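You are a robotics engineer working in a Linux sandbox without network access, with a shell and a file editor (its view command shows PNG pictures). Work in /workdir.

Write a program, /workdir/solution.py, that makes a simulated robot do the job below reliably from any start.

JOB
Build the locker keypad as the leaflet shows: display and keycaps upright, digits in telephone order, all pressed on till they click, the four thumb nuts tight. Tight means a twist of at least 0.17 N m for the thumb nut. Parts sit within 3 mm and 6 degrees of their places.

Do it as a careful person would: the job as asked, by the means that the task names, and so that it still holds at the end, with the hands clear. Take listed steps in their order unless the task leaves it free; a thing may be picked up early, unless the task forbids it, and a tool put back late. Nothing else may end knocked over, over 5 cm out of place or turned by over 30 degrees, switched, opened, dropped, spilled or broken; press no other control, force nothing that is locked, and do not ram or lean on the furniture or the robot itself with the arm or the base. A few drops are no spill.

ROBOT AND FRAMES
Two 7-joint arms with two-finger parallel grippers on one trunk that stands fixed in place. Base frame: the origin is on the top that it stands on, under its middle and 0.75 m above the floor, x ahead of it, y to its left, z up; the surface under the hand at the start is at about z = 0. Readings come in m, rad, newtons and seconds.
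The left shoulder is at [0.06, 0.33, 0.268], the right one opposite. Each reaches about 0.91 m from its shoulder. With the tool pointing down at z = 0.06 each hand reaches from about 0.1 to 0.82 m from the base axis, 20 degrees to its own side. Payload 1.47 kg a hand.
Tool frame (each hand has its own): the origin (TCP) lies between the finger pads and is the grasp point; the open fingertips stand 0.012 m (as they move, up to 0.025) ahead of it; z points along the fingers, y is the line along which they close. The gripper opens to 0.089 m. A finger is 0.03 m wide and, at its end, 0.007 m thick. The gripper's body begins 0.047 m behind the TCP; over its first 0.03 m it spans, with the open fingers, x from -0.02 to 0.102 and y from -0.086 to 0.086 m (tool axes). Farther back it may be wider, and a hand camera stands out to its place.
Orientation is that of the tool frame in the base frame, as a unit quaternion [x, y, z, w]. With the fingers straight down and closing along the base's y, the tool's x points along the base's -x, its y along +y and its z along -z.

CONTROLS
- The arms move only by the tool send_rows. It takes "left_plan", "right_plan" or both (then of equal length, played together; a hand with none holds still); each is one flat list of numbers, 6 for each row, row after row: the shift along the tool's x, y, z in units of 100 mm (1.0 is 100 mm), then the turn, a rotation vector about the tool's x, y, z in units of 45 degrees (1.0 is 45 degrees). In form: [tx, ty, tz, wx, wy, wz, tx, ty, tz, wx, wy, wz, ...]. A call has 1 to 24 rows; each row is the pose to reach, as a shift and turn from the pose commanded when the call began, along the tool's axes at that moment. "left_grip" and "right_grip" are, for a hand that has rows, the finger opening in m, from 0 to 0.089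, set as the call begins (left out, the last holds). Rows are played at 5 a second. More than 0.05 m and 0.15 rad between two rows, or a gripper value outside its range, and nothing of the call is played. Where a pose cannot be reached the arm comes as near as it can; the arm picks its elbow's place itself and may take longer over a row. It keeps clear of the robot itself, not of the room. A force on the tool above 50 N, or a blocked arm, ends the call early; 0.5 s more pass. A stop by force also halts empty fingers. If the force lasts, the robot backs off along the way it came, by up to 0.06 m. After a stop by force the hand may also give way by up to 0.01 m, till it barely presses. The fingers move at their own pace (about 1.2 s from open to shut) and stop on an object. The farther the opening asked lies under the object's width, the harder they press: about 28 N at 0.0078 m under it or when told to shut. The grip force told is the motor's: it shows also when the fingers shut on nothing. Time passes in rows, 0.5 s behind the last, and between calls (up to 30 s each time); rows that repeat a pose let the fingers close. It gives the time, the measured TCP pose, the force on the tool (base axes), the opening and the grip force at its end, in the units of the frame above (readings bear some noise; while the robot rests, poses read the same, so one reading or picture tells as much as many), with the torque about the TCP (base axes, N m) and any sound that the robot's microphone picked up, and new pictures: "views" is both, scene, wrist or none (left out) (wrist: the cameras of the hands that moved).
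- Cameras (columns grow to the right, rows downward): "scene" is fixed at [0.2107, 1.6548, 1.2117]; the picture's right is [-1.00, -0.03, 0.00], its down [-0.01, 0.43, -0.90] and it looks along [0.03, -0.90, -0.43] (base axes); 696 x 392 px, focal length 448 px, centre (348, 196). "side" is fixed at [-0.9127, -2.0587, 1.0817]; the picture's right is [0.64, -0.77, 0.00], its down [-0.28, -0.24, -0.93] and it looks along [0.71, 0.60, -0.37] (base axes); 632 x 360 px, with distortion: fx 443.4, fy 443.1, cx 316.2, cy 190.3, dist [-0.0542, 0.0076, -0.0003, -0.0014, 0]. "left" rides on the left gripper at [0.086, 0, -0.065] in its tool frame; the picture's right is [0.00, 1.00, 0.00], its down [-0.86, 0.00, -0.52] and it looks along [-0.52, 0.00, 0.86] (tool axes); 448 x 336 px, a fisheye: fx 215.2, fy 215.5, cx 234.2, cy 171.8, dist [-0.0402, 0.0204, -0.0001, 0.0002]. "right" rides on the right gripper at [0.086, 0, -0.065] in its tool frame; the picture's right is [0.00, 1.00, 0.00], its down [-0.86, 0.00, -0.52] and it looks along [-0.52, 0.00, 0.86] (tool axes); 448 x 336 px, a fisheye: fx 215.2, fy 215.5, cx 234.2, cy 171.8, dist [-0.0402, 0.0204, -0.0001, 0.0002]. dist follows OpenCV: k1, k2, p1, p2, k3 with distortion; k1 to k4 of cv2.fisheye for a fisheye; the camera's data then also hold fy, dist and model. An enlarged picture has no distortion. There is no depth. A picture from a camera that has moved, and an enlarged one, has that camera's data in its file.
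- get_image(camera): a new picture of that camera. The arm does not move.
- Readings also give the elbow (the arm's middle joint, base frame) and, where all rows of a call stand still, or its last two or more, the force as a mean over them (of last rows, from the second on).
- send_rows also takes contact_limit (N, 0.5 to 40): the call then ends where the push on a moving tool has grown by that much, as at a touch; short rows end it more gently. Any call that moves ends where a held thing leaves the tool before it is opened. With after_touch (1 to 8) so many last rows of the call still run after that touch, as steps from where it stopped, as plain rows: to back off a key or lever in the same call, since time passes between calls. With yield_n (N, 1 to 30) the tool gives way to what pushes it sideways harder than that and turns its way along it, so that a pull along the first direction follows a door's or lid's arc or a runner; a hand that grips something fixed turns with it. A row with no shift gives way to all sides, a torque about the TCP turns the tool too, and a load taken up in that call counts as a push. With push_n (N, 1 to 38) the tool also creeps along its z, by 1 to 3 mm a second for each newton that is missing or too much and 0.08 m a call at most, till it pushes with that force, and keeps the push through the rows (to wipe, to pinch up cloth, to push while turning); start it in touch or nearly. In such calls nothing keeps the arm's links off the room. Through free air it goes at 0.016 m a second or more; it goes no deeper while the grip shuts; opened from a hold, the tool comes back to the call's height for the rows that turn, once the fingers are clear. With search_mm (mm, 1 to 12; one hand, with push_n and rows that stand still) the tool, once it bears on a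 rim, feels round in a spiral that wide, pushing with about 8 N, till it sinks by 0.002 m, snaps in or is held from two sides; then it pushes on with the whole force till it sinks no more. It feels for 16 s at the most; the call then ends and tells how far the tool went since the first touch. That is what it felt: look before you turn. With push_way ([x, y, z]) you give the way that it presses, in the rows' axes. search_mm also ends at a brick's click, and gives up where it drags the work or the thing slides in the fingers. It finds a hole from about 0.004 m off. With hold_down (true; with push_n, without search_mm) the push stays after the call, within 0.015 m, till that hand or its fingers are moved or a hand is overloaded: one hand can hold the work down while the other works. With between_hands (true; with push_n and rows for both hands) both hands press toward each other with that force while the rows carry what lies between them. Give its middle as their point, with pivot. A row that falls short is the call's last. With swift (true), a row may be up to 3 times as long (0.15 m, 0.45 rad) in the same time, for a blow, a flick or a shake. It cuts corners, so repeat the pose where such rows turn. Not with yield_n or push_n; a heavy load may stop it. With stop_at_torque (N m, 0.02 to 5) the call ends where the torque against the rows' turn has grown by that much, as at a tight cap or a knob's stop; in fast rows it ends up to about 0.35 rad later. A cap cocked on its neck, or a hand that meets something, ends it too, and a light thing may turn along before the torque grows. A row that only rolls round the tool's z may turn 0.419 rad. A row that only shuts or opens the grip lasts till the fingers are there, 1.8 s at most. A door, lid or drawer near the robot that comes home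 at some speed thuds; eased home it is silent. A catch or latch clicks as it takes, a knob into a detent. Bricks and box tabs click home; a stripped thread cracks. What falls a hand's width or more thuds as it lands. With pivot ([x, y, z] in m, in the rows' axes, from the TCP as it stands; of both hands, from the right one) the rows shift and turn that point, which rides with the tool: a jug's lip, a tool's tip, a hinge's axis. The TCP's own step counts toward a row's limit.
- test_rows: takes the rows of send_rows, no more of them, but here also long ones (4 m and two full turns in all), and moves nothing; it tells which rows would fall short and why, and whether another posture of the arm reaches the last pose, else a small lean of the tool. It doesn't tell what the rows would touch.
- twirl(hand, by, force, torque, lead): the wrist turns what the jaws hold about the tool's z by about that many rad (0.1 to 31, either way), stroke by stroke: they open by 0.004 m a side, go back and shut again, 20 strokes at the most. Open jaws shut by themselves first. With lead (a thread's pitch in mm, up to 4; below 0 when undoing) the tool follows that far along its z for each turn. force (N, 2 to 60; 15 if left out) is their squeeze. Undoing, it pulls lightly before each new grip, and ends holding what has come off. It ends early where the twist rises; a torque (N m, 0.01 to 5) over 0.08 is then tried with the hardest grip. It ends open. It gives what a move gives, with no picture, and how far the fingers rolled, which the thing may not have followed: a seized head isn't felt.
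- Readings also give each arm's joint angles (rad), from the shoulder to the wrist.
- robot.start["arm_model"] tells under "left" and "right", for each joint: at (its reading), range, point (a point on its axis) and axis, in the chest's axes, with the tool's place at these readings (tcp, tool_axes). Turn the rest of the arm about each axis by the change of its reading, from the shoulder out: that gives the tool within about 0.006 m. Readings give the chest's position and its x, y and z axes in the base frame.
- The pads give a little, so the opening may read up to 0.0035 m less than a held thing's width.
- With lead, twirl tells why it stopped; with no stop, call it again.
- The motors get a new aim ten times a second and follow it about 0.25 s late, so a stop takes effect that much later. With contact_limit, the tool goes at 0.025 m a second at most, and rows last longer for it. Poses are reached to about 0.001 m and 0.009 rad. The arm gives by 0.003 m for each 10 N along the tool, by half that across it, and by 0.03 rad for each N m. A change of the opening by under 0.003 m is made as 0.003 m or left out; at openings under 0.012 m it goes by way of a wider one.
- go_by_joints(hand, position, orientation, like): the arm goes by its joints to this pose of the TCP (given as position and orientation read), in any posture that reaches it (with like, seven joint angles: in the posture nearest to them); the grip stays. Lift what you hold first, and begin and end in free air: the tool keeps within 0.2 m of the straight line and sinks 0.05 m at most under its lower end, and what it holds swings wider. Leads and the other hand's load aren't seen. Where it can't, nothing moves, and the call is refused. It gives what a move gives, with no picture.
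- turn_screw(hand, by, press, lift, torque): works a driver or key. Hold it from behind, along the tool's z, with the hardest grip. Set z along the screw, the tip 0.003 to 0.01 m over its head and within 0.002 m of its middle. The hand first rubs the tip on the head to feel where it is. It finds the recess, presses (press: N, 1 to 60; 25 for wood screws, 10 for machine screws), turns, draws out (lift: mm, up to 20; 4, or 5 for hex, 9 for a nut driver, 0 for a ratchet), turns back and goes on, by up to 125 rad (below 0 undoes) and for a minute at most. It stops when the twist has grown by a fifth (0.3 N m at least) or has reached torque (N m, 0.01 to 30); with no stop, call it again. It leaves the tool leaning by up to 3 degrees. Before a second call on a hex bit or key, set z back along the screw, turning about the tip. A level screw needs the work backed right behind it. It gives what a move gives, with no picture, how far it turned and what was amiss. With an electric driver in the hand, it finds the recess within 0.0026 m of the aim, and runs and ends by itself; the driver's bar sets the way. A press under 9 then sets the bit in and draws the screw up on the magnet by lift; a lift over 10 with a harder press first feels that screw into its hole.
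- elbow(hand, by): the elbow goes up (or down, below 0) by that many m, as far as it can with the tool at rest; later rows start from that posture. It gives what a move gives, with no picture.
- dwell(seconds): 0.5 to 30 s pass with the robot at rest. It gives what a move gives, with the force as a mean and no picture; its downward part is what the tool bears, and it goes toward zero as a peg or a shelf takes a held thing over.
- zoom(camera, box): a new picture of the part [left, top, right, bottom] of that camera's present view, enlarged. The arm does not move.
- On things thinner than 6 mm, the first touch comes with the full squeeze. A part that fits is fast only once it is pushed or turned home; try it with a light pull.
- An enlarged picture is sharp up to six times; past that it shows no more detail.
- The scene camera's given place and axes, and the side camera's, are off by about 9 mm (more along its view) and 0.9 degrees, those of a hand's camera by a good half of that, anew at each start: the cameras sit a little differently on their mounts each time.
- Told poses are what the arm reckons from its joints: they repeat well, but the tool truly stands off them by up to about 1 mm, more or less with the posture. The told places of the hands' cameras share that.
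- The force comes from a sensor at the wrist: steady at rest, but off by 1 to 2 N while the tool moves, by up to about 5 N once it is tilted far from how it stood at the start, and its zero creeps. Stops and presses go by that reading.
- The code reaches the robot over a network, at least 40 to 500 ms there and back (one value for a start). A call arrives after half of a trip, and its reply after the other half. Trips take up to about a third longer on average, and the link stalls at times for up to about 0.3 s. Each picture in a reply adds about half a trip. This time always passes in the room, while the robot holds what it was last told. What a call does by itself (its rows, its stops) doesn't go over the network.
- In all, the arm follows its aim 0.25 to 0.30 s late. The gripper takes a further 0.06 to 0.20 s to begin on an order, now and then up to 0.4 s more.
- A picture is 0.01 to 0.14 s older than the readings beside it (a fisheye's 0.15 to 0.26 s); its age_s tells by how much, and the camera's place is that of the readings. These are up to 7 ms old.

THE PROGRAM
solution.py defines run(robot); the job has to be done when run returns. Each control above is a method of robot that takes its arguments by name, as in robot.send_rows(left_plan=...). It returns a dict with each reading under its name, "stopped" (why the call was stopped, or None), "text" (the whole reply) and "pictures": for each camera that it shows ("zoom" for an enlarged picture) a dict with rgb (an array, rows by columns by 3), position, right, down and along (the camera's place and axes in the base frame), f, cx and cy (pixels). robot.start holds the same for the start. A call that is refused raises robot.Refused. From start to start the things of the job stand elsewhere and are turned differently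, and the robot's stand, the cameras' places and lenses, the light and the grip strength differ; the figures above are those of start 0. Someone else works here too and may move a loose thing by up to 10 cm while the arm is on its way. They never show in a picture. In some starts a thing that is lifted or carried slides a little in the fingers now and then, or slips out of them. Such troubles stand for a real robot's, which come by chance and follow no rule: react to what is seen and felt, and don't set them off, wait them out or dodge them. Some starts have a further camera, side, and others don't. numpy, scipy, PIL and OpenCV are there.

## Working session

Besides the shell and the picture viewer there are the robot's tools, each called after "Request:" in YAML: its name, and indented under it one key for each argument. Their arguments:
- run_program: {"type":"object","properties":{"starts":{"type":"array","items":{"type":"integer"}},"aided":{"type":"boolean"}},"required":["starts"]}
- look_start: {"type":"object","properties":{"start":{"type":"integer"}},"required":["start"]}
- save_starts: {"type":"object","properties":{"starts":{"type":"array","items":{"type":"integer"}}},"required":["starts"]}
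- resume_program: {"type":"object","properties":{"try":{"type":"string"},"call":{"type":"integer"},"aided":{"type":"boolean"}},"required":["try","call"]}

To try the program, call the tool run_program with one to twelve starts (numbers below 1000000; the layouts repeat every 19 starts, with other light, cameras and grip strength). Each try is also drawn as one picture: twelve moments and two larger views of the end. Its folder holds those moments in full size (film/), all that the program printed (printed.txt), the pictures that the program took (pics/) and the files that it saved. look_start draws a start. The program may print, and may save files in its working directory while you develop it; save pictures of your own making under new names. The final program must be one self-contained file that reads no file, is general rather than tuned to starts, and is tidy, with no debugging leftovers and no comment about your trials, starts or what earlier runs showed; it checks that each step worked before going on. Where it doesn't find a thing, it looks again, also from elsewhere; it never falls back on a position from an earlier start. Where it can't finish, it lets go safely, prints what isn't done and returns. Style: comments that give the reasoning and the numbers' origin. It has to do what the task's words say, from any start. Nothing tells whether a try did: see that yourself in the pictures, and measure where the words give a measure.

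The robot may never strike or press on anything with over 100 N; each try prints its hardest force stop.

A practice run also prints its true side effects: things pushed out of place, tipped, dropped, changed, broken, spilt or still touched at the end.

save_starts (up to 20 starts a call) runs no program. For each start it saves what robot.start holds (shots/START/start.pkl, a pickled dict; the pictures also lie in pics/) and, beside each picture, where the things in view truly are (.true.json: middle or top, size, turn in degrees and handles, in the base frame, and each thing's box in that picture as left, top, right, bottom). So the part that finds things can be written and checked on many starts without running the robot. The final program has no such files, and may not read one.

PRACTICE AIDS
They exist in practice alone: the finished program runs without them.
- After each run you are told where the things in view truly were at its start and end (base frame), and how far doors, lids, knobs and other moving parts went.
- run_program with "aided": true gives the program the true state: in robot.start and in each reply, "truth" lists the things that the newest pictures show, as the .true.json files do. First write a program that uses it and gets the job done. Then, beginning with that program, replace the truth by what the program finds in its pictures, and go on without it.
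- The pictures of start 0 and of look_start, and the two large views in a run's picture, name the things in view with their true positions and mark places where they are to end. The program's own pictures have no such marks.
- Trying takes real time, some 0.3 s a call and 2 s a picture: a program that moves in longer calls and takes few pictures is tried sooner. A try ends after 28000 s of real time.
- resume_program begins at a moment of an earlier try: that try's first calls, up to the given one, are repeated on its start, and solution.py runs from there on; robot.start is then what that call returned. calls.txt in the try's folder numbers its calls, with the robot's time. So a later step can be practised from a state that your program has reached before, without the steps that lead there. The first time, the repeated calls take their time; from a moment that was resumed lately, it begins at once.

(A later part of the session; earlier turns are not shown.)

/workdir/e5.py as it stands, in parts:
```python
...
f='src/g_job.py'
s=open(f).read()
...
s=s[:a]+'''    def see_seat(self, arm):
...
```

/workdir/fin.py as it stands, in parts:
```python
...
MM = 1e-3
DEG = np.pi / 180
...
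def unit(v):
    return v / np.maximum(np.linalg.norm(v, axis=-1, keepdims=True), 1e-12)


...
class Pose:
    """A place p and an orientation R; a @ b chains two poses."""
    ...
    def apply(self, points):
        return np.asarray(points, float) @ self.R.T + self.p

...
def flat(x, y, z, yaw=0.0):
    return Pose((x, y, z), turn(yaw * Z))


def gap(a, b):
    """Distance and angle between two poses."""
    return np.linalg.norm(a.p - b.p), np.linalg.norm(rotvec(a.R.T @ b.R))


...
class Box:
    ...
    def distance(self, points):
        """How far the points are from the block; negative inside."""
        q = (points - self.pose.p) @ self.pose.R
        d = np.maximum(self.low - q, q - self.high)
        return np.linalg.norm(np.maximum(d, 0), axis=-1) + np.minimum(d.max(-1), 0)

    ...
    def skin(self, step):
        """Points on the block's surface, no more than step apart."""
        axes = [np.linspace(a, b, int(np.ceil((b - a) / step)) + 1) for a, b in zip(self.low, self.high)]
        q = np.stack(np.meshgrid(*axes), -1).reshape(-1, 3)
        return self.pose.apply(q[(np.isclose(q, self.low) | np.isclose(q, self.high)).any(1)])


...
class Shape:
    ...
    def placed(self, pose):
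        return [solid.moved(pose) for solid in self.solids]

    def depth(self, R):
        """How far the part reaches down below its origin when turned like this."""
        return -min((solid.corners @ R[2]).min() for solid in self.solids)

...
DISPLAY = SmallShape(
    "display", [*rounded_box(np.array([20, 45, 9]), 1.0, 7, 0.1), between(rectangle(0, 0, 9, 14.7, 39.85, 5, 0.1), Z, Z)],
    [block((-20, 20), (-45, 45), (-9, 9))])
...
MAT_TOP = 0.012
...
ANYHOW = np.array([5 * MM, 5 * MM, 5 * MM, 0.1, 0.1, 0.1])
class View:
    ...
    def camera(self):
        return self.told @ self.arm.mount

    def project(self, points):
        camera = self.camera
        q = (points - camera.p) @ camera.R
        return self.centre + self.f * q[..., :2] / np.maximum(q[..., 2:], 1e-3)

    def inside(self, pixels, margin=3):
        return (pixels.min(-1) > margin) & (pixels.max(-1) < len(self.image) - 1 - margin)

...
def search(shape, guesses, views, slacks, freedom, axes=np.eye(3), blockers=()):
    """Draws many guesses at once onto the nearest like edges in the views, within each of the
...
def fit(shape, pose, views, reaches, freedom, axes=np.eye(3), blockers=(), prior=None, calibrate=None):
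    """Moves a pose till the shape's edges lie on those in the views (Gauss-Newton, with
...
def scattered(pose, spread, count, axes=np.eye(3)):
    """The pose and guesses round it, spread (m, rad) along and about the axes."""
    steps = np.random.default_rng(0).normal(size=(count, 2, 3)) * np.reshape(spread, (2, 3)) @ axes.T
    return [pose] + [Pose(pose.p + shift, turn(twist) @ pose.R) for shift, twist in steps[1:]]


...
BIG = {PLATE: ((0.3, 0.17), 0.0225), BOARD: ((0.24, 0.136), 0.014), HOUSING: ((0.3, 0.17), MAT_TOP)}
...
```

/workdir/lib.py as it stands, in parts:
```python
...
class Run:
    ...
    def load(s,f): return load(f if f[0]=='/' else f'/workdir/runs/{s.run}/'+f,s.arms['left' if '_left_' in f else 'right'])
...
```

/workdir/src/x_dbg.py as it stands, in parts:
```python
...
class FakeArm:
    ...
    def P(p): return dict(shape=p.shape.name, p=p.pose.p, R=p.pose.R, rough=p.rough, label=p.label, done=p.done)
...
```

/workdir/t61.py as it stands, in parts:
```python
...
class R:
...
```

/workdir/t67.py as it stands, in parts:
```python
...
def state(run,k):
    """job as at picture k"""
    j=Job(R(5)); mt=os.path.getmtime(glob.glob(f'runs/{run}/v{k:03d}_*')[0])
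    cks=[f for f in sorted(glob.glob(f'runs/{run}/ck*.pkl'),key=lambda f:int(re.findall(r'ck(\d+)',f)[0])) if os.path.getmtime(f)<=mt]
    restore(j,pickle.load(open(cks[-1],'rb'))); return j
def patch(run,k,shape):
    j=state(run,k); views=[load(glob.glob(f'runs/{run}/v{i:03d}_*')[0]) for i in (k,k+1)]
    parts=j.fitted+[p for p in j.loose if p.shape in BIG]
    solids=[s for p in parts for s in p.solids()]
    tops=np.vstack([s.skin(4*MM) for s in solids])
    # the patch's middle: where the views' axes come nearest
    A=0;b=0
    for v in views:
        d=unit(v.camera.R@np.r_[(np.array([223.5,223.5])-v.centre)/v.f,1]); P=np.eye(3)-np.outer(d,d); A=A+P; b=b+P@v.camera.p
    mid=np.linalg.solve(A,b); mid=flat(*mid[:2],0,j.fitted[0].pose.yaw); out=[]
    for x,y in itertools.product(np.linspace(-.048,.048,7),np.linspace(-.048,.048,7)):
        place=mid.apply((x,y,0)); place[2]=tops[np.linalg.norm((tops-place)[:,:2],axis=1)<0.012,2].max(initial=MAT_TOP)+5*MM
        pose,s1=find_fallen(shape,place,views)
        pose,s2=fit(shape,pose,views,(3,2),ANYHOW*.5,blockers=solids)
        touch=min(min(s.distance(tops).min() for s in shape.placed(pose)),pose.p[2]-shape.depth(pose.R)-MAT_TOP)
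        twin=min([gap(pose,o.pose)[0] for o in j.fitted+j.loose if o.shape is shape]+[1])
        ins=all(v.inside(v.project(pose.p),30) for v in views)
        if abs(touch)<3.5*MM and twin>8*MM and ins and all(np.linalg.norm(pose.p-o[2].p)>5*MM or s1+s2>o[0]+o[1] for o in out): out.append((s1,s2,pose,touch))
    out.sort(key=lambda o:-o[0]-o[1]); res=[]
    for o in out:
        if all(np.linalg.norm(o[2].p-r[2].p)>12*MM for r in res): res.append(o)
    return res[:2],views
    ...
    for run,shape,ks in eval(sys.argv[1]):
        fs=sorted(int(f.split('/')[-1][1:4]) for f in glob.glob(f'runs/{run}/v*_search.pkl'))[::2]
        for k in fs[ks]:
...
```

```bash
cd /workdir && for d in runs/*/; do n=$(ls $d 2>/dev/null | grep -c '_search.pkl'); [ "$n" -gt 0 ] && echo $d $n; done; cat lib.py; cat src/x_dbg.py src/x_data.py; cat exp.py; cat final.py; df -h /workdir | tail -1
```

```text
runs/034_start9/ 20
runs/037_start63/ 16
runs/037_start64/ 8
runs/037_start67/ 8
runs/037_start74/ 24
runs/038_start76/ 4
runs/038_start81/ 48
runs/038_start86/ 32
runs/038_start89/ 20
runs/038_start94/ 20
runs/039_start102/ 96
runs/039_start96/ 96
runs/039_start99/ 144
import glob,json,sys,time,os,pickle
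exec(''.join(open(f).read() for f in sorted(glob.glob('/workdir/src/[a-w]_*.py')))+open('/workdir/src/x_dbg.py').read())
from mont import mont
RUNS=[d.split('/')[-1] for d in sorted(glob.glob('/workdir/runs/028_*'))]
def meta(run): return json.load(open(f'/workdir/runs/{run}/meta.json'))
class Run:
    def __init__(s,run):
        s.run=run; s.arms={n:FakeArm() for n in('left','right')}
        f=f'/workdir/runs/{run}/cal.pkl'
        s.cal=pickle.load(open(f,'rb')) if os.path.exists(f) else None
        for n,a in s.arms.items(): a.mount=Pose(*s.cal[n]) if s.cal else Pose()
    def load(s,f): return load(f if f[0]=='/' else f'/workdir/runs/{s.run}/'+f,s.arms['left' if '_left_' in f else 'right'])
    def views(s,pat): return [s.load(f) for f in sorted(glob.glob(f'/workdir/runs/{s.run}/v*_{pat}.pkl'))]

def pic(path, arm, opening=0.04):
    """a View from a run's pics folder"""
    d = json.load(open(path[:-4] + '.json')); d['rgb'] = cv2.imread(path)[:, :, ::-1]
    told = Pose(d['position'], Rotation.from_matrix(np.c_[d['right'], d['down'], d['along']]).as_matrix())
    arm.pose, arm.opening = told @ CAMERA.inverse(), opening
    v = View(d, arm); v.name = path.split('/')[-1]; v.tool = arm.pose
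    return v
def fake(mount=None):
    a = FakeArm(); a.mount = mount or Pose(); return a
def zooms(run): return sorted(glob.glob(f'/workdir/runs/{run}/pics/*_zoom.png'))
SH=_SH()


import pickle as _pickle
np.set_printoptions(suppress=True, linewidth=170, precision=2)
def ps(pose):
    lean = np.degrees(swing(Z, pose.R[:, 2]))
    return '(%.2f %.2f %.2f | yaw %.2f lean %.2f %.2f)' % (*(pose.p * 1000), np.degrees(pose.yaw), lean[0], lean[1])
def st(arm, reply, tag=''):
    extra = {k: v for k, v in reply.items() if not k.startswith(('left_', 'right_', 'chest', 'head', 'left j', 'right j', 'stopped in')) and k not in ('t', 'text', 'stopped', 'pictures', 'truth')}
    n = arm.name
    print(tag, 't', reply['t'], n, np.array(reply[n + '_position']) * 1000, 'F', reply.get(n + '_mean force', reply[n + '_wrist_force']), 'M', reply[n + '_moment'], 'open', reply[n + '_opening'], 'gf', reply[n + '_grip_force'], 'STOP ' + reply['stopped'][:90] if reply['stopped'] else '', extra or '')
_n = [0]
def overlay(view, items, tag='', scale=2):
    im = cv2.resize(view.image.astype(np.uint8)[:, :, ::-1], None, fx=scale, fy=scale, interpolation=cv2.INTER_CUBIC)
    for k, (shape, pose) in enumerate(items):
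        pts = visible_edges(shape, pose, view, ())[0]
        for u in view.project(pts):
            cv2.circle(im, tuple(np.round(((u + .5) * scale - .5) * 16).astype(int)), 18, [(0, 0, 255), (255, 0, 255), (0, 255, 255)][k % 3], -1, cv2.LINE_AA, 4)
    cv2.putText(im, tag, (4, im.shape[0] - 6), 0, 0.6, (0, 255, 255), 1)
    return im
def save(view, items, tag=''):
    _n[0] += 1
    cv2.imwrite('o%03d_%s.jpg' % (_n[0], tag), overlay(view, items, tag))
    dump(view, 'v%03d_%s.pkl' % (_n[0], tag))
def dump(view, name):
    a = view.arm
    _pickle.dump(dict(rgb=cv2.imencode('.png', view.image.astype(np.uint8))[1], f=view.f, centre=view.centre, told=(view.told.p, view.told.R), camera=(view.camera.p, view.camera.R), tool=(view.fingers[0].pose.p, view.fingers[0].pose.R), opening=view.fingers[1].low[1] * 2), open(name, 'wb'))
class FakeArm:
    def __init__(self): self.mount = None
def load(name, arm=None):
    d = _pickle.load(open(name, 'rb'))
    if d['rgb'].ndim < 3: d['rgb'] = cv2.imdecode(d['rgb'], 1)
    told, cam = Pose(*d['told']), Pose(*d['camera'])
    pic = dict(rgb=d['rgb'], f=d['f'], cx=d['centre'][0] + .5, cy=d['centre'][1] + .5, position=told.p, right=told.R[:, 0], down=told.R[:, 1], along=told.R[:, 2])
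    arm = arm or FakeArm()
    if arm.mount is None: arm.mount = told.inverse() @ cam
    arm.pose, arm.opening = Pose(*d['tool']), d['opening']
    v = View(pic, arm); v.rgb = d['rgb']; v.tool = arm.pose; v.name = name.split('/')[-1]
    return v
import time as _time
_job = [None]; _t0 = _time.time()
def log(*a):
    j = _job[0]
    print('[%d %.0f %.0f]' % (j.left.robot.count, j.left.readings['t'], _time.time() - _t0) if j else '', *a)
def hs(h):
    return '(%.1f %.1f %.1f | p %.1f r %.1f)' % (*(h.p * 1000), np.degrees(np.arctan2(h.R[0, 2], -h.R[2, 2])), np.degrees(np.arcsin(np.clip(h.R[1, 2], -1, 1))))
def note(views, shape, pose, tag):
    for v in views:
        _n[0] += 1
        cv2.imwrite('o%03d_%s.jpg' % (_n[0], tag), overlay(v, [(shape, pose)], '%d %s' % (_n[0], tag), 1), [cv2.IMWRITE_JPEG_QUALITY, 88])
        dump(v, 'v%03d_%s_%s.pkl' % (_n[0], v.arm.name, tag))
        _pickle.dump((shape.name, pose.p, pose.R), open('p%03d.pkl' % _n[0], 'wb'))
_SH = lambda: {s.name: s for s in (HOUSING, BOARD, PLATE, DISPLAY, CAP, NUT)}
def checkpoint(job):
    def P(p): return dict(shape=p.shape.name, p=p.pose.p, R=p.pose.R, rough=p.rough, label=p.label, done=p.done)
    _pickle.dump(dict(mat=(job.mat.p, job.mat.R), mounts=[(a.mount.p, a.mount.R) for a in job.arms], loose=[P(p) for p in job.loose], fitted=[P(p) for p in job.fitted],
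                      model=job.left.robot.start['arm_model'], lens=[a.lens for a in job.arms], count=job.left.robot.count), open('ck%d.pkl' % job.left.robot.count, 'wb'))
    import resource; log('CHECKPOINT', job.left.robot.count, len(job.fitted), 'rss', resource.getrusage(0).ru_maxrss // 1024, 'cpu', round(_time.process_time()))
def restore(job, d):
    def Q(e):
        p = Part(_SH()[e['shape']], Pose(e['p'], e['R']), e['rough']); p.label = e['label']; p.done = e.get('done', True); return p
    job.mat = Pose(*d['mat']); job.loose = [Q(e) for e in d['loose']]; job.fitted = [Q(e) for e in d['fitted']]
    for a, m in zip(job.arms, d['mounts']): a.mount = Pose(*m)
    job.stale = False


class Spy:
    """dev only: counts the calls"""
    def __init__(self, robot):
        self.r = robot; self.start = dict(robot.start); self.Refused = robot.Refused; self.count = 0
    def __getattr__(self, k):
        f = getattr(self.r, k)
        def g(**a):
            self.count += 1
            r = f(**a)
            if r.get('heard') and 'snap' not in str(r['heard']): log('HEARD', r['heard'])
            if k == 'test_rows' and 'short' in r['text']: log('   test:', r['text'][:160].replace('\n', ' '))
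            if k == 'elbow': log('   elbow')
            return r
        return g


RESUME = None
def run(robot):
    import sys; sys.stdout = open('log.txt', 'w', buffering=1)
    robot = Spy(robot)
    d = None
    if RESUME and robot.start['t'] > 1:
        d = _pickle.load(open('/workdir/runs/' + RESUME, 'rb'))
        robot.start['arm_model'] = d['model']; robot.start['pictures'] = dict(zip(('left', 'right'), d['lens'])); robot.count = d['count']
    job = _job[0] = Job(robot)
    if d: restore(job, d)
    try: job.build(); job.to_do() or log('UNREAD', job.inspect()); job.stand_clear()
    except Exception:
        import traceback; traceback.print_exc(file=sys.stdout)
    log('END', len(job.fitted), _time.process_time())
    print('END', [(s.name, n) for s, n in job.to_do()], job.left.readings['t'], file=sys.__stdout__)
"""Builds the tidy solution.py from src/ by taking out the development statements."""
import ast, glob, re, sys
HEAD = open('head.txt').read()
src = ''.join(open(f).read() for f in sorted(glob.glob('src/[a-w]_*.py')))
DEV = {'log', 'note', 'st', 'checkpoint'}
def dev(n):
    if isinstance(n, ast.Expr) and isinstance(n.value, ast.Call) and isinstance(n.value.func, ast.Name) and n.value.func.id in DEV:
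        return True
    return isinstance(n, ast.If) and not n.orelse and all(dev(b) for b in n.body)
tree = ast.parse(src)
drop, keep = set(), set()
def walk(n):
    for c in ast.iter_child_nodes(n):
        if dev(c):
            drop.update(range(c.lineno, c.end_lineno + 1))
        else:
            if isinstance(c, ast.stmt): keep.add(c.lineno)
            walk(c)
walk(tree)
assert not drop & keep, drop & keep
out = HEAD + ''.join(l for k, l in enumerate(src.splitlines(True), 1) if k not in drop)
ast.parse(out)
open(sys.argv[1] if len(sys.argv) > 1 else 'solution.py', 'w').write(out)
print(len(drop), 'lines dropped;', out.count('\n'), 'left')
/dev/vda        252G   11G   71G  13% /
```

```bash
cd /workdir && cat t61.py; cat src/c_wprints.py | cut -c1-220 | grep -v '^ *"[.#]' | head -90; cat runs/041_start126/printed.txt
```

```text
from lib import *
class R:
    class Refused(Exception): pass
    count=0
    def __init__(s,k): s.start=pickle.load(open(f'shots/{k}/start.pkl','rb'))
    def test_rows(s,**a): return {'text':'ok'}
def scene(y=0.18,nuts=((-137,-66),(137,-66),(137,66))):
    j=Job(R(5)); j.mat=flat(0.19,y+0.02,0.012)
    h=Part(HOUSING,flat(0.362,y,MAT_TOP)); j.fitted=[h]
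    for sh,l in [(BOARD,None),(DISPLAY,'display'),(PLATE,None)]+[(NUT,n) for n in nuts]:
        p=Part(sh,Pose()); p.label=l; p.pose=j.seat(p); p.done=True; j.fitted.append(p)
    return j
if __name__=='__main__':
    j=scene()
    for tilt in (90,100,110,80):
      for dy in (0.082,0.080,0.084):
        p=Part(NUT,Pose((0.257,dy,0.0245),turn(tilt*DEG*X))); j.loose=[p]
        j.assign(j.left,p); t=time.time(); g=j.best_grips(j.left,p)
        print(tilt,dy,p.pose.apply((0,0,-0.0095)).round(4),[round(x[0],1) for x in g],hs(g[0][2]) if g else '',round(time.time()-t,1))


# ---------------------------------------------------------------- reading the prints
# The outlines of the keys' signs, traced from enlarged pictures: corners in tenths of a mm to the
# right and up from the face's middle. Every sign is underlined.

SIGNS = {
    "1": "22,102 -11,102 -54,74 -54,48 -12,73 -12,-44 -55,-44 -55,-70 61,-70 61,-44 22,-44",
    "2": "-35,96 -52,80 -61,55 -27,53 -17,74 6,77 19,67 21,48 12,32 -41,-16 -61,-44 -61,-70 58,-70 58,-42 -22,-42 "
         "-11,-27 38,15 53,39 55,64 46,85 25,100 -8,103",
    "3": "-21,102 -48,87 -62,56 -28,54 -21,70 -4,77 17,71 21,47 8,33 -20,30 -20,5 10,3 24,-9 23,-32 8,-44 -19,-41 "
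         "-31,-19 -64,-22 -55,-47 -38,-63 -10,-70 27,-67 51,-50 60,-19 49,7 21,19 43,29 54,47 53,71 41,91 15,102",
    "4": "6,102 -67,-9 -67,-34 12,-34 11,-70 44,-70 44,-34 67,-34 67,-9 44,-9 44,102 | 12,69 11,-9 -39,-9",
    "5": "-52,103 -57,7 -26,7 -9,17 12,16 25,1 25,-25 11,-43 -16,-42 -30,-22 -63,-25 -52,-52 -26,-68 13,-70 44,-56 "
         "60,-28 60,6 47,31 24,44 -3,45 -24,35 -21,77 51,77 51,103",
    "6": "-19,101 -46,80 -59,42 -59,-11 -48,-46 -24,-67 12,-71 41,-58 56,-34 58,-1 48,25 25,40 -5,40 -29,24 -22,62 "
         "-5,76 14,74 23,59 55,64 41,91 17,103 | 9,16 22,3 25,-19 20,-36 7,-45 -11,-43 -23,-26 -25,-1 -13,14",
    "7": "58,102 -60,102 -60,75 25,75 -12,16 -30,-29 -36,-70 0,-70 5,-31 20,13 58,77",
    "8": "-27,100 -50,84 -58,57 -50,33 -30,21 -51,9 -61,-13 -58,-40 -43,-60 -13,-70 28,-67 53,-49 61,-19 52,8 28,21 "
         "46,31 56,52 52,79 35,96 8,103 | -11,9 13,8 25,-6 24,-32 14,-45 -10,-47 -25,-35 -26,-5 | -10,79 9,78 20,69 "
         "21,46 11,33 -11,32 -23,45 -22,69",
    "9": "-19,102 -46,88 -59,63 -59,29 -46,2 -21,-9 7,-6 26,8 20,-26 6,-43 -16,-42 -27,-27 -58,-31 -47,-54 -29,-67 "
         "2,-71 29,-62 48,-39 58,0 56,54 41,87 16,102 | 5,76 18,64 24,41 17,21 -3,14 -20,22 -27,41 -24,63 -12,75",
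    "C": "-13,102 -44,91 -66,71 -77,40 -78,2 -69,-31 -49,-55 -17,-69 27,-69 61,-54 82,-23 51,-12 37,-32 16,-43 "
         "-13,-41 -34,-24 -44,9 -39,49 -20,70 10,75 34,67 49,47 80,56 60,86 28,101",
    "0": "-2,103 -32,96 -51,73 -59,35 -57,-17 -44,-52 -19,-69 17,-69 43,-51 56,-14 57,41 47,78 28,97 | 5,76 18,66 "
         "24,35 22,-21 11,-42 -13,-43 -24,-20 -25,46 -16,73",
    "K": "8,58 8,-26 25,-26 26,4 36,12 67,-27 87,-26 48,22 85,57 64,58 26,19 26,58 | -50,60 -77,52 -90,32 -91,4 "
         "-81,-17 -62,-27 -37,-28 -17,-18 -6,2 -6,31 -20,53 | -38,45 -25,32 -23,10 -29,-7 -44,-15 -65,-10 -73,9 "
         "-71,32 -59,45"}
UNDERLINE = [(-7, -8.9), (7.1, -8.9), (7.1, -10.66), (-7, -10.66)]
INK = {key: [np.array([corner.split(",") for corner in loop.split()], float) / 10 for loop in sign.split("|")] + [UNDERLINE]
       for key, sign in SIGNS.items()}
# The display shows a line of text above six dashes.
INK["display"] = [[(x - 4.05, -8.75), (x + 4.05, -8.75), (x + 4.05, -10.4), (x - 4.05, -10.4)] for x in np.arange(-27.4, 28, 10.8)]
PIXEL = 0.5  # mm of a face to a pixel of its picture


def detail(picture):
    """Leaves out what changes slowly over a face, as glare and shade do."""
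    return picture - cv2.GaussianBlur(picture, (0, 0), 3 / PIXEL)


@functools.cache
def drawn(label):
    """A small picture of a print. The digits and dashes are dark on light, C and OK white on colour."""
    half = (36, 13) if label == "display" else (11, 12)
    fine = np.zeros((20 * half[1], 20 * half[0]), np.float32)
    cv2.fillPoly(fine, [np.int32(10 * (np.multiply(loop, [1, -1]) + half)) for loop in INK[label]], 1)
    if label == "display":
        fine[20:120, 45:-45] = 0.4  # the text blurs to a grey band
    picture = cv2.resize(fine, None, fx=0.1 / PIXEL, fy=0.1 / PIXEL, interpolation=cv2.INTER_AREA)
    return detail(picture if label in ("C", "K") else -picture)


@functools.cache
def printed(shape, label):
    """The shape with the edges of its print, which are much sharper than its own rounded ones."""
    top = shape.solids[0].high[2] / MM
    # A chord meets the curve that it stands for at 0.21 of its length from either end.
    edges = [outline([(up, -right) for right, up in loop], top, 2.5, 0.21) for loop in INK[label]]
    return SmallShape(shape.name, [shape.table, between(np.vstack(edges), Z, Z)], shape.solids)


def likeness(shape, pose, view, labels):
    """How well each print correlates with the part's face in this view, give or take 1.5 mm."""
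    rows, columns = np.add(drawn(labels[0]).shape, 6)
    x, y = np.meshgrid(*[(n / 2 - 0.5 - np.arange(n)) * PIXEL * MM for n in (rows, columns)], indexing="ij")
    pixels = view.project(pose.apply(np.dstack([x, y, np.full_like(x, shape.solids[0].high[2])])))
    face = view.sample(pixels, view.tints)[..., 2]
    face = detail(np.pad(face[3:-3, 3:-3], 3, "edge"))
    return np.array([cv2.matchTemplate(face, drawn(label), cv2.TM_CCOEFF_NORMED).max() for label in labels])


def read_print(shape, pose, views):
    """Tries every way round that a cap's or the display's box can be. Gives the pose that has the
    print upright, the print's label and its correlation, which is low if no print is seen."""
    labels = KEY_ORDER if shape is CAP else ["display"]
    best = pose, None, 0.0
    for yaw, over in itertools.product(range(0, 360, 90 if shape is CAP else 180), (0, np.pi)):
        turned = pose @ Pose(R=turn(yaw * DEG * Z) @ turn(over * X))
        # A face counts the less the more it is seen edge on, and not at all within 15 degrees of that.
        weights = [max(unit(view.camera.p - pose.p) @ turned.R[:, 2] - 0.25, 0) for view in views]
        if any(weights):
            merit = np.average([likeness(shape, turned, view, labels) for view in views], 0, weights)
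            if merit.max() > best[2]:
                best = turned, labels[merit.argmax()], merit.max()
    return best


Looking anew, as the left arm was stopped in row 10 (left hand): the held thing left the tool; the commanded pose is now the measured one.
Looking anew, as the left arm has no way to grip the thumb nut.
Looking anew, as the left arm has no way to grip the thumb nut.
Looking anew, as the right arm has no way to grip the thumb nut.
Looking anew, as the left arm has no way to grip the thumb nut.
Looking anew, as the left arm has no way to grip the thumb nut.
Looking anew, as the thumb nut is not where it was.
Not fitted or not made fast: 1 x thumb nut, 12 x keycap.
```

```bash
cd /workdir && for r in 034_start9 037_start63 037_start64 037_start67 037_start74 038_start76 038_start81 038_start86 038_start89 038_start94 039_start102 039_start96 039_start99; do echo "== $r"; grep -E 'DROP|rummage|TROUBLE|END' runs/$r/log.txt | cut -c1-130 | awk '/rummage/{n++; if(n>7) next} {print}' | head -12; done
```

```text
== 034_start9
[114 191 402] TROUBLE the left arm was stopped in row 7 (left hand): the held thing left the tool; the commanded pose is now the m
[151 257 547] TROUBLE no loose display is to be seen 
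[184 327 691] TROUBLE no loose display is to be seen 
[225 426 885] TROUBLE the display is not where it was 
[257 499 1048] TROUBLE no loose display is to be seen 
[289 568 1187] TROUBLE no loose display is to be seen 
[318 641 1333] TROUBLE the display is not where it was 
[323 651 1344] END 2 306.614771793
== 037_start63
[69 154 406] TROUBLE the circuit board is not where it was 
[131 288 653] TROUBLE a finger met something on its way to the display 
[170 370 801] DROP d (435.39 -141.07 85.01 | yaw -0.11 lean -0.20 -0.14)
[172 374 804] TROUBLE dropped on purpose 
[205 442 963] rummage (303.14 -0.77 72.96 | yaw -90.46 lean 24.98 1.16) 0.5817246326860147
[211 470 1003] rummage (433.00 -130.08 43.06 | yaw -178.65 lean -14.43 -13.27) 0.6594876022274461
[219 500 1056] rummage (433.00 -130.08 43.06 | yaw -178.65 lean -14.43 -13.27) 0.6594876022274461
[225 527 1116] rummage (433.00 -130.08 43.06 | yaw -178.65 lean -14.43 -13.27) 0.6594876022274461
[239 573 1154] TROUBLE the display is not where it was 
[265 630 1268] rummage (303.21 -0.12 71.80 | yaw 89.61 lean 15.07 1.91) 0.6332219127718924
[271 656 1317] rummage (432.67 -130.02 42.52 | yaw -179.19 lean -14.47 -12.78) 0.6713078281052061
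[279 686 1374] rummage (432.67 -130.02 42.52 | yaw -179.19 lean -14.47 -12.78) 0.6713078281052061
== 037_start64
[112 208 537] DROP D (285.78 267.79 84.55 | yaw -0.16 lean 0.04 -0.24)
[114 212 541] TROUBLE dropped on purpose 
[150 274 716] rummage None 0.55
[156 301 786] rummage None 0.55
[164 332 869] rummage (279.16 271.09 30.98 | yaw 32.68 lean 0.04 -0.10) 0.8111378209821039
[170 358 935] rummage (279.16 271.09 30.98 | yaw 32.68 lean 0.04 -0.10) 0.8111378209821039
[267 523 1149] DROP n (463.17 28.98 99.14 | yaw -158.15 lean 0.01 -0.25)
[269 526 1151] TROUBLE dropped on purpose 
[558 1156 2349] DROP c (436.34 -88.92 99.84 | yaw 0.49 lean -0.14 -0.40)
[560 1158 2353] TROUBLE dropped on purpose 
[641 1282 2572] END 11 294.018100642
== 037_start67
[71 118 357] TROUBLE the circuit board is not where it was 
[145 240 637] DROP D (382.10 177.84 85.60 | yaw 0.31 lean -0.08 -0.19)
[147 243 640] TROUBLE dropped on purpose 
[182 298 793] rummage (340.28 45.66 74.22 | yaw -89.62 lean 23.48 -0.08) 0.5735973498963797
[188 323 873] rummage (340.28 45.66 74.22 | yaw -89.62 lean 23.48 -0.08) 0.5735973498963797
[196 354 952] rummage (340.28 45.66 74.22 | yaw -89.62 lean 23.48 -0.08) 0.5735973498963797
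[202 378 1007] rummage (381.59 178.47 31.47 | yaw 0.96 lean -0.05 -0.64) 0.6979230213386344
[271 489 1161] TROUBLE the left arm was stopped in row 5 (left hand): the held thing left the tool; the commanded pose is now the 
[313 549 1239] DROP n (361.90 -48.09 101.49 | yaw 42.52 lean -0.38 -0.34)
[315 551 1241] TROUBLE dropped on purpose 
[554 1032 2260] DROP c (413.14 -63.61 101.30 | yaw 1.63 lean 0.06 0.28)
[556 1035 2264] TROUBLE dropped on purpose 
== 037_start74
[110 211 531] DROP d (463.95 130.10 84.62 | yaw -0.07 lean -0.14 -0.00)
[112 214 534] TROUBLE dropped on purpose 
[148 279 707] rummage (360.82 146.42 46.46 | yaw 89.56 lean -53.63 -0.39) 0.5763224503807634
[154 307 764] rummage (403.68 145.58 46.04 | yaw 88.90 lean -51.02 -0.19) 0.5812943536114977
[160 335 828] rummage (403.68 145.58 46.04 | yaw 88.90 lean -51.02 -0.19) 0.5812943536114977
[166 363 903] rummage (389.94 390.11 47.32 | yaw 103.72 lean -56.32 0.10) 0.7069380543940585
[175 392 929] TROUBLE the display is not where it was 
[203 441 1019] rummage (358.59 146.14 47.04 | yaw 89.27 lean -53.54 -0.42) 0.5578962422349532
[209 466 1079] rummage (398.96 145.29 46.04 | yaw 89.72 lean -50.89 -0.10) 0.5759741612100099
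[215 497 1129] rummage (236.33 227.14 48.14 | yaw -13.24 lean 0.13 -56.07) 0.6266011194743988
[231 555 1222] TROUBLE the display is not where it was 
[286 716 1514] TROUBLE the display is not where it was 
== 038_start76
[718 1320 2394] TROUBLE the keypad is not where it was 
[765 1385 2506] TROUBLE the keypad is not where it was 
[813 1457 2628] TROUBLE the keypad is not where it was 
[860 1529 2752] TROUBLE the keypad is not where it was 
[1028 1785 3165] TROUBLE the keycap could not be gripped so that it fits 
[1191 2050 3569] TROUBLE the keycap could not be gripped so that it fits 
[1220 2091 3641] rummage (385.96 30.42 49.11 | yaw -8.23 lean -1.36 -3.43) 0.7430368270383862
[1226 2110 3679] rummage (385.96 30.42 49.11 | yaw -8.23 lean -1.36 -3.43) 0.7430368270383862
[1368 2316 4021] TROUBLE the keycap could not be gripped so that it fits 
[1373 2322 4029] END 17 402.324782131
== 038_start81
[170 314 626] DROP n (472.23 122.66 99.78 | yaw 126.90 lean -0.02 0.33)
[172 317 630] TROUBLE dropped on purpose 
[203 370 735] rummage (204.15 1.70 26.42 | yaw 0.09 lean -0.38 83.21) 0.7440873693628257
[209 394 782] rummage (204.15 1.70 26.42 | yaw 0.09 lean -0.38 83.21) 0.7440873693628257
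[218 423 815] TROUBLE the thumb nut is not where it was 
[244 468 912] rummage (204.22 -1.86 26.21 | yaw 0.35 lean -0.79 83.31) 0.7812754221290281
[250 495 957] rummage (204.22 -1.86 26.21 | yaw 0.35 lean -0.79 83.31) 0.7812754221290281
[346 717 1355] TROUBLE the thumb nut would not go home 
[381 777 1457] rummage (201.75 -0.41 50.22 | yaw -0.40 lean -0.05 83.35) 0.7549255335519366
[387 802 1493] rummage (201.75 -0.41 50.22 | yaw -0.40 lean -0.05 83.35) 0.7549255335519366
[435 930 1695] TROUBLE the thumb nut would not go home 
[469 989 1796] rummage (205.18 -0.80 18.51 | yaw -0.12 lean -0.30 83.50) 0.7234454127735314
== 038_start86
[192 283 579] DROP n (452.94 -31.85 99.72 | yaw 142.10 lean -0.14 0.21)
[194 286 581] TROUBLE dropped on purpose 
[228 332 683] rummage (206.07 56.79 40.27 | yaw -0.02 lean -0.08 98.79) 0.6187671762282392
[234 355 727] rummage (206.07 56.79 40.27 | yaw -0.02 lean -0.08 98.79) 0.6187671762282392
[245 385 762] TROUBLE the thumb nut is not where it was 
[273 422 852] rummage (205.10 58.54 38.79 | yaw 0.17 lean -0.20 99.19) 0.6325198035418486
[279 445 899] rummage (205.10 58.54 38.79 | yaw 0.17 lean -0.20 99.19) 0.6325198035418486
[583 1110 2064] TROUBLE the thumb nut is not where it was 
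[614 1152 2152] rummage (256.81 61.24 73.32 | yaw 89.12 lean -91.52 -0.46) 0.5533879427358814
[620 1173 2203] rummage (256.81 61.24 73.32 | yaw 89.12 lean -91.52 -0.46) 0.5533879427358814
[631 1206 2242] TROUBLE the thumb nut is not where it was 
[662 1245 2321] rummage (291.51 55.64 18.07 | yaw -92.69 lean 87.77 -5.00) 0.5883640806919886
== 038_start89
[78 124 303] TROUBLE the circuit board is not rightly in the fingers 
[215 334 669] DROP n (402.05 -2.37 99.85 | yaw 142.34 lean -0.18 -0.10)
[217 336 672] TROUBLE dropped on purpose 
[252 385 774] rummage (236.55 62.34 73.75 | yaw 89.98 lean -95.13 -0.63) 0.6134457727856377
[258 407 821] rummage (236.55 62.34 73.75 | yaw 89.98 lean -95.13 -0.63) 0.6134457727856377
[270 438 854] TROUBLE the thumb nut is not where it was 
[300 480 949] rummage (237.88 62.30 76.46 | yaw 90.69 lean -95.42 -0.71) 0.616294436796942
[306 504 999] rummage (394.71 -0.68 50.13 | yaw 6.70 lean -0.73 0.39) 0.6279029457398206
[319 541 1042] TROUBLE the right arm was stopped in row 7 (right hand): the held thing left the tool; the commanded pose is now th
[352 590 1142] rummage (218.73 52.93 46.63 | yaw 166.85 lean 0.34 -68.62) 0.6135920186721665
[358 616 1190] rummage (218.73 52.93 46.63 | yaw 166.85 lean 0.34 -68.62) 0.6135920186721665
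[370 649 1221] TROUBLE the thumb nut is not where it was 
== 038_start94
[139 228 496] DROP p (365.69 283.55 92.03 | yaw 0.37 lean -0.36 0.09)
[142 232 502] TROUBLE dropped on purpose 
[267 501 1040] TROUBLE a finger met something on its way to the thumb nut 
[460 939 1685] TROUBLE the thumb nut is not rightly in the fingers 
[633 1271 2306] DROP c (361.36 138.55 100.74 | yaw -0.08 lean -0.18 0.06)
[635 1274 2309] TROUBLE dropped on purpose 
[665 1317 2391] rummage (223.40 107.01 47.20 | yaw 84.80 lean -7.41 53.39) 0.6290356953844932
[671 1334 2428] rummage (223.40 107.01 47.20 | yaw 84.80 lean -7.41 53.39) 0.6290356953844932
[680 1356 2455] TROUBLE the keycap is not where it was 
[708 1395 2532] rummage (217.30 108.01 48.33 | yaw -5.73 lean -0.84 87.60) 0.6507020012513964
[714 1412 2564] rummage (217.30 108.01 48.33 | yaw -5.73 lean -0.84 87.60) 0.6507020012513964
[886 1680 3071] TROUBLE the right arm fell short of its aim 
== 039_start102
[175 296 481] DROP n (378.64 -49.95 100.32 | yaw 122.42 lean -0.23 -0.25)
[177 299 484] TROUBLE dropped on purpose 
[213 373 606] rummage None 0.5
[219 383 622] rummage None 0.5
[225 397 642] rummage (379.16 -50.56 50.23 | yaw 14.07 lean 0.05 0.04) 0.6982624362796113
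[231 410 671] rummage (379.16 -50.56 50.23 | yaw 14.07 lean 0.05 0.04) 0.6982624362796113
[237 425 693] rummage (379.16 -50.56 50.23 | yaw 14.07 lean 0.05 0.04) 0.6982624362796113
[243 438 716] rummage (379.16 -50.56 50.23 | yaw 14.07 lean 0.05 0.04) 0.6982624362796113
[604 1298 2328] DROP c (478.96 -13.26 102.26 | yaw 0.17 lean 0.20 0.25)
[606 1300 2330] TROUBLE dropped on purpose 
[638 1364 2478] rummage None 0.5
[991 1978 3621] TROUBLE no loose keycap is to be seen 
== 039_start96
[170 239 419] DROP n (449.81 164.41 99.84 | yaw 129.47 lean -0.02 0.14)
[172 241 422] TROUBLE dropped on purpose 
[202 284 505] rummage None 0.5
[208 295 528] rummage None 0.5
[214 306 544] rummage (406.11 157.42 53.38 | yaw 122.59 lean -83.14 -34.87) 0.6168031601548393
[220 318 561] rummage (406.11 157.42 53.38 | yaw 122.59 lean -83.14 -34.87) 0.6168031601548393
[226 329 584] rummage (406.11 157.42 53.38 | yaw 122.59 lean -83.14 -34.87) 0.6168031601548393
[232 341 604] rummage (406.11 157.42 53.38 | yaw 122.59 lean -83.14 -34.87) 0.6168031601548393
[245 380 671] TROUBLE the thumb nut is not rightly in the fingers 
[274 420 748] rummage None 0.5
[485 916 1727] TROUBLE no loose thumb nut is to be seen 
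[543 1021 1945] TROUBLE no loose thumb nut is to be seen 
== 039_start99
[112 166 307] DROP d (401.73 196.74 85.07 | yaw -0.41 lean 0.25 0.34)
[114 169 310] TROUBLE dropped on purpose 
[144 229 422] rummage None 0.5
[150 241 444] rummage None 0.5
[156 254 471] rummage None 0.5
[162 268 507] rummage None 0.5
[168 283 534] rummage None 0.5
[174 297 554] rummage None 0.5
[180 312 581] rummage None 0.5
[210 379 703] TROUBLE no loose display is to be seen 
[304 567 1041] TROUBLE no loose display is to be seen 
[405 760 1371] TROUBLE the display is not where it was 
```

```bash
cd /workdir && rm -rf old/src_041 && cp -r src old/src_041 && cat > t68.py <<'EOF'
from lib import *
from t67 import state
def find_fallen2(shape, place, views, blockers, count=400):
    tilt = 0.45 if shape is DISPLAY else 1.3
    guesses = scattered(Pose(place), (4 * MM, 4 * MM, 6 * MM, tilt, tilt, 0), count)
    pose, met = search(shape, [guess @ flat(0, 0, 0, yaw) for yaw, guess in enumerate(guesses)], views, np.array([5, 3, 2, 1, 0.5]) * MM, 2 * ANYHOW)
    p1, f1 = fit(shape, pose, views, (3, 2), ANYHOW * 0.5, blockers=blockers)
    p2, f2 = fit(shape, pose, views, (3, 2), ANYHOW * 0.5)
    return p1, met, f1, f2
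def patch(run,k,shape):
    j=state(run,k); views=[load(glob.glob(f'runs/{run}/v{i:03d}_*')[0]) for i in (k,k+1)]
    parts=j.fitted+[p for p in j.loose if p.shape in BIG]
    solids=[s for p in parts for s in p.solids()]
    tops=np.vstack([s.skin(4*MM) for s in solids])
    A=0;b=0
    for v in views:
        d=unit(v.camera.R@np.r_[(np.array([223.5,223.5])-v.centre)/v.f,1]); P=np.eye(3)-np.outer(d,d); A=A+P; b=b+P@v.camera.p
    mid=np.linalg.solve(A,b); mid=flat(*mid[:2],0,j.fitted[0].pose.yaw); out=[]
    for x,y in itertools.product(np.linspace(-.04,.04,6),np.linspace(-.048,.048,7)):
        place=mid.apply((x,y,0)); place[2]=tops[np.linalg.norm((tops-place)[:,:2],axis=1)<0.008,2].max(initial=MAT_TOP)+7*MM
        pose,s1,f1,f2=find_fallen2(shape,place,views,solids)
        touch=min(min(s.distance(tops).min() for s in shape.placed(pose)),pose.p[2]-shape.depth(pose.R)-MAT_TOP)
        twin=min([gap(pose,o.pose)[0] for o in j.fitted+j.loose if o.shape is shape]+[1])
        ins=all(v.inside(v.project(pose.p),30) for v in views)
        if -8*MM<touch<3.5*MM and twin>8*MM and ins: out.append((s1,f1,f2,pose,touch))
    out.sort(key=lambda o:-o[0]*o[1]); res=[]
    for o in out:
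        if all(np.linalg.norm(o[3].p-r[3].p)>12*MM for r in res): res.append(o)
    return res[:2],views
if __name__=='__main__':
    for run,shape,ks in eval(sys.argv[1]):
        fs=sorted(int(f.split('/')[-1][1:4]) for f in glob.glob(f'runs/{run}/v*_search.pkl'))[::2]
        for k in fs[ks]:
            t=time.time(); res,views=patch(run,k,shape)
            print(run[-7:],k,shape.name[:4],' | '.join('%.2f %.2f %.2f => %.2f %.2f (%.0f %.0f %.0f t%.0f) %.1f'%(*o[:3],o[0]*o[1],o[0]*o[2],*o[3].p*1000,o[3].tilt/DEG,o[4]*1000) for o in res),'%.0fs'%(time.time()-t),flush=True)
EOF
grep -n -E 'rummage|DROP' runs/039_start102/log.txt | cut -c1-90 | sed -n '8,16p'
export OMP_NUM_THREADS=1 OPENBLAS_NUM_THREADS=1
(python3 t68.py "[('039_start96',NUT,slice(0,12)),('039_start102',NUT,slice(0,6))]" > /tmp/a.txt 2>&1 &
python3 t68.py "[('039_start102',CAP,slice(6,18)),('039_start99',DISPLAY,slice(0,6))]" > /tmp/b.txt 2>&1; wait); cat /tmp/a.txt /tmp/b.txt
```

```text
388:[604 1298 2328] DROP c (478.96 -13.26 102.26 | yaw 0.17 lean 0.20 0.25)
397:[638 1364 2478] rummage None 0.5
398:[644 1379 2509] rummage None 0.5
399:[650 1394 2538] rummage None 0.5
400:[656 1408 2572] rummage None 0.5
401:[662 1424 2613] rummage None 0.5
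402:[668 1440 2646] rummage None 0.5
629:[1021 2027 3702] rummage None 0.5
630:[1027 2037 3720] rummage None 0.5
start96 48 thum 0.34 0.69 0.61 => 0.24 0.21 (312 180 36 t111) -4.5 | 0.28 0.84 0.35 => 0.24 0.10 (268 102 30 t91) -3.2 12s
start96 50 thum 0.37 0.57 0.52 => 0.21 0.19 (218 236 40 t59) -4.7 | 0.33 0.53 0.47 => 0.17 0.15 (226 258 41 t56) -4.6 12s
start96 52 thum 0.43 0.58 0.62 => 0.25 0.27 (300 99 56 t115) -4.6 | 0.33 0.73 0.55 => 0.24 0.18 (311 139 33 t88) -4.5 12s
start96 54 thum 0.34 0.56 0.50 => 0.19 0.17 (317 185 43 t83) -4.8 | 0.34 0.50 0.45 => 0.17 0.15 (356 220 40 t93) -4.8 12s
start96 56 thum 0.46 0.73 0.71 => 0.34 0.33 (465 186 46 t91) -4.8 | 0.46 0.73 0.73 => 0.34 0.34 (459 172 52 t63) -2.5 13s
start96 58 thum 0.62 0.90 0.90 => 0.56 0.56 (406 157 52 t90) -0.5 | 0.47 0.65 0.65 => 0.31 0.31 (459 200 56 t68) -0.4 12s
start96 71 thum 0.29 0.95 0.39 => 0.28 0.11 (269 102 29 t91) -2.4 | 0.30 0.73 0.24 => 0.22 0.07 (219 189 30 t84) -3.2 12s
start96 73 thum 0.33 0.75 0.48 => 0.25 0.16 (210 260 24 t72) -4.4 | 0.33 0.56 0.52 => 0.18 0.17 (269 220 39 t95) -4.8 12s
start96 75 thum 0.63 0.93 0.93 => 0.58 0.58 (412 147 54 t88) -0.2 | 0.50 0.77 0.72 => 0.38 0.36 (407 90 29 t106) -1.3 10s
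start96 77 thum 0.31 0.57 0.51 => 0.18 0.16 (316 221 38 t91) -4.5 | 0.36 0.45 0.50 => 0.16 0.18 (359 220 40 t78) -4.6 8s
start96 79 thum 0.55 0.90 0.90 => 0.49 0.49 (412 146 53 t90) -0.6 | 0.42 0.66 0.66 => 0.28 0.28 (460 174 54 t68) -1.7 8s
start96 81 thum 0.50 0.66 0.66 => 0.33 0.33 (458 191 58 t69) 1.4 | 0.47 0.68 0.68 => 0.32 0.32 (460 159 52 t68) -2.3 7s
tart102 48 thum 0.48 0.85 0.55 => 0.41 0.27 (215 -76 34 t75) -3.6 | 0.38 0.96 0.56 => 0.37 0.21 (222 -103 31 t84) -3.9 11s
tart102 50 thum 0.47 1.00 0.49 => 0.47 0.23 (214 9 31 t75) -3.5 | 0.43 0.88 0.55 => 0.38 0.24 (214 -19 33 t75) -4.2 8s
tart102 52 thum 0.70 0.91 0.91 => 0.64 0.64 (379 -51 50 t0) -0.2 | 0.36 0.50 0.50 => 0.18 0.18 (429 -29 55 t123) 1.3 11s
tart102 54 thum 0.37 0.51 0.48 => 0.19 0.18 (353 27 41 t68) -4.4 | 0.35 0.52 0.52 => 0.18 0.18 (429 4 55 t123) 1.0 17s
tart102 56 thum 0.56 0.83 0.67 => 0.47 0.38 (383 -108 23 t101) -2.7 | 0.50 0.72 0.72 => 0.36 0.36 (460 -61 58 t88) 1.7 14s
tart102 58 thum 0.49 0.60 0.55 => 0.30 0.27 (462 18 48 t96) -4.4 | 0.46 0.56 0.59 => 0.26 0.27 (462 -31 54 t99) -1.5 12s
tart102 138 keyc 0.40 0.64 0.50 => 0.26 0.20 (217 -56 35 t106) -7.2 | 0.31 0.73 0.70 => 0.23 0.22 (225 -91 48 t53) -7.9 10s
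tart102 140 keyc 0.41 0.61 0.52 => 0.25 0.21 (268 20 34 t99) -7.8 | 0.47 0.52 0.54 => 0.24 0.25 (224 17 65 t105) -0.8 10s
tart102 142 keyc 0.38 0.58 0.55 => 0.22 0.21 (356 -39 48 t66) -6.5 | 0.34 0.54 0.58 => 0.18 0.20 (357 -60 57 t94) -6.8 10s
tart102 144 keyc 0.34 0.55 0.60 => 0.19 0.20 (353 -15 61 t97) -7.5 | 0.31 0.59 0.36 => 0.18 0.11 (420 16 35 t167) -6.0 10s
tart102 146 keyc 0.59 0.78 0.67 => 0.46 0.39 (458 -53 44 t175) -8.0 | 0.37 0.73 0.52 => 0.27 0.20 (485 -96 35 t101) -7.8 10s
tart102 148 keyc 0.49 0.68 0.80 => 0.33 0.39 (452 13 46 t179) -6.1 | 0.32 0.90 0.38 => 0.29 0.12 (458 58 27 t89) -4.7 10s
tart102 230 keyc 0.45 0.80 0.71 => 0.36 0.32 (273 -65 45 t84) -7.9 | 0.43 0.71 0.71 => 0.30 0.30 (262 -59 60 t97) -7.6 10s
tart102 232 keyc 0.51 0.76 0.77 => 0.39 0.39 (304 -63 55 t83) -6.4 | 0.34 0.94 0.40 => 0.32 0.14 (213 -17 27 t74) -6.8 10s
tart102 234 keyc 0.47 0.89 0.61 => 0.42 0.29 (400 -15 44 t88) -7.7 | 0.44 0.64 0.61 => 0.28 0.26 (394 -20 59 t116) -8.0 11s
tart102 236 keyc 0.43 0.71 0.61 => 0.30 0.26 (401 22 59 t180) -8.0 | 0.41 0.67 0.63 => 0.27 0.26 (353 30 57 t85) -7.0 10s
tart102 238 keyc 0.53 0.80 0.80 => 0.42 0.42 (403 -29 61 t83) -6.1 | 0.55 0.74 0.80 => 0.41 0.44 (453 -46 46 t171) -7.0 9s
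tart102 240 keyc 0.50 0.72 0.67 => 0.36 0.34 (459 10 49 t4) -3.9 | 0.44 0.66 0.62 => 0.29 0.27 (447 -41 47 t90) -7.6 7s
start99 31 disp 0.51 0.72 0.71 => 0.37 0.36 (290 108 52 t75) -5.3 | 0.49 0.71 0.69 => 0.35 0.34 (274 108 52 t75) -5.4 12s
start99 33 disp 0.51 0.70 0.70 => 0.36 0.36 (232 229 84 t73) 1.0 | 0.34 0.43 0.42 => 0.15 0.14 (227 203 32 t19) -7.6 12s
start99 35 disp 0.52 0.75 0.72 => 0.39 0.38 (292 107 38 t73) -7.8 | 0.49 0.72 0.74 => 0.36 0.36 (315 107 38 t73) -7.8 10s
start99 37 disp 0.49 0.62 0.62 => 0.31 0.31 (344 235 49 t60) -4.2 | 0.44 0.57 0.57 => 0.25 0.25 (320 181 65 t47) -1.9 13s
start99 39 disp 0.61 0.74 0.76 => 0.45 0.46 (424 119 33 t90) -7.8 | 0.44 0.69 0.69 => 0.30 0.30 (498 163 43 t23) -7.6 14s
start99 41 disp 0.43 0.59 0.59 => 0.26 0.26 (388 189 54 t47) 1.3 | 0.39 0.59 0.59 => 0.23 0.23 (459 192 45 t12) 1.6 15s
```

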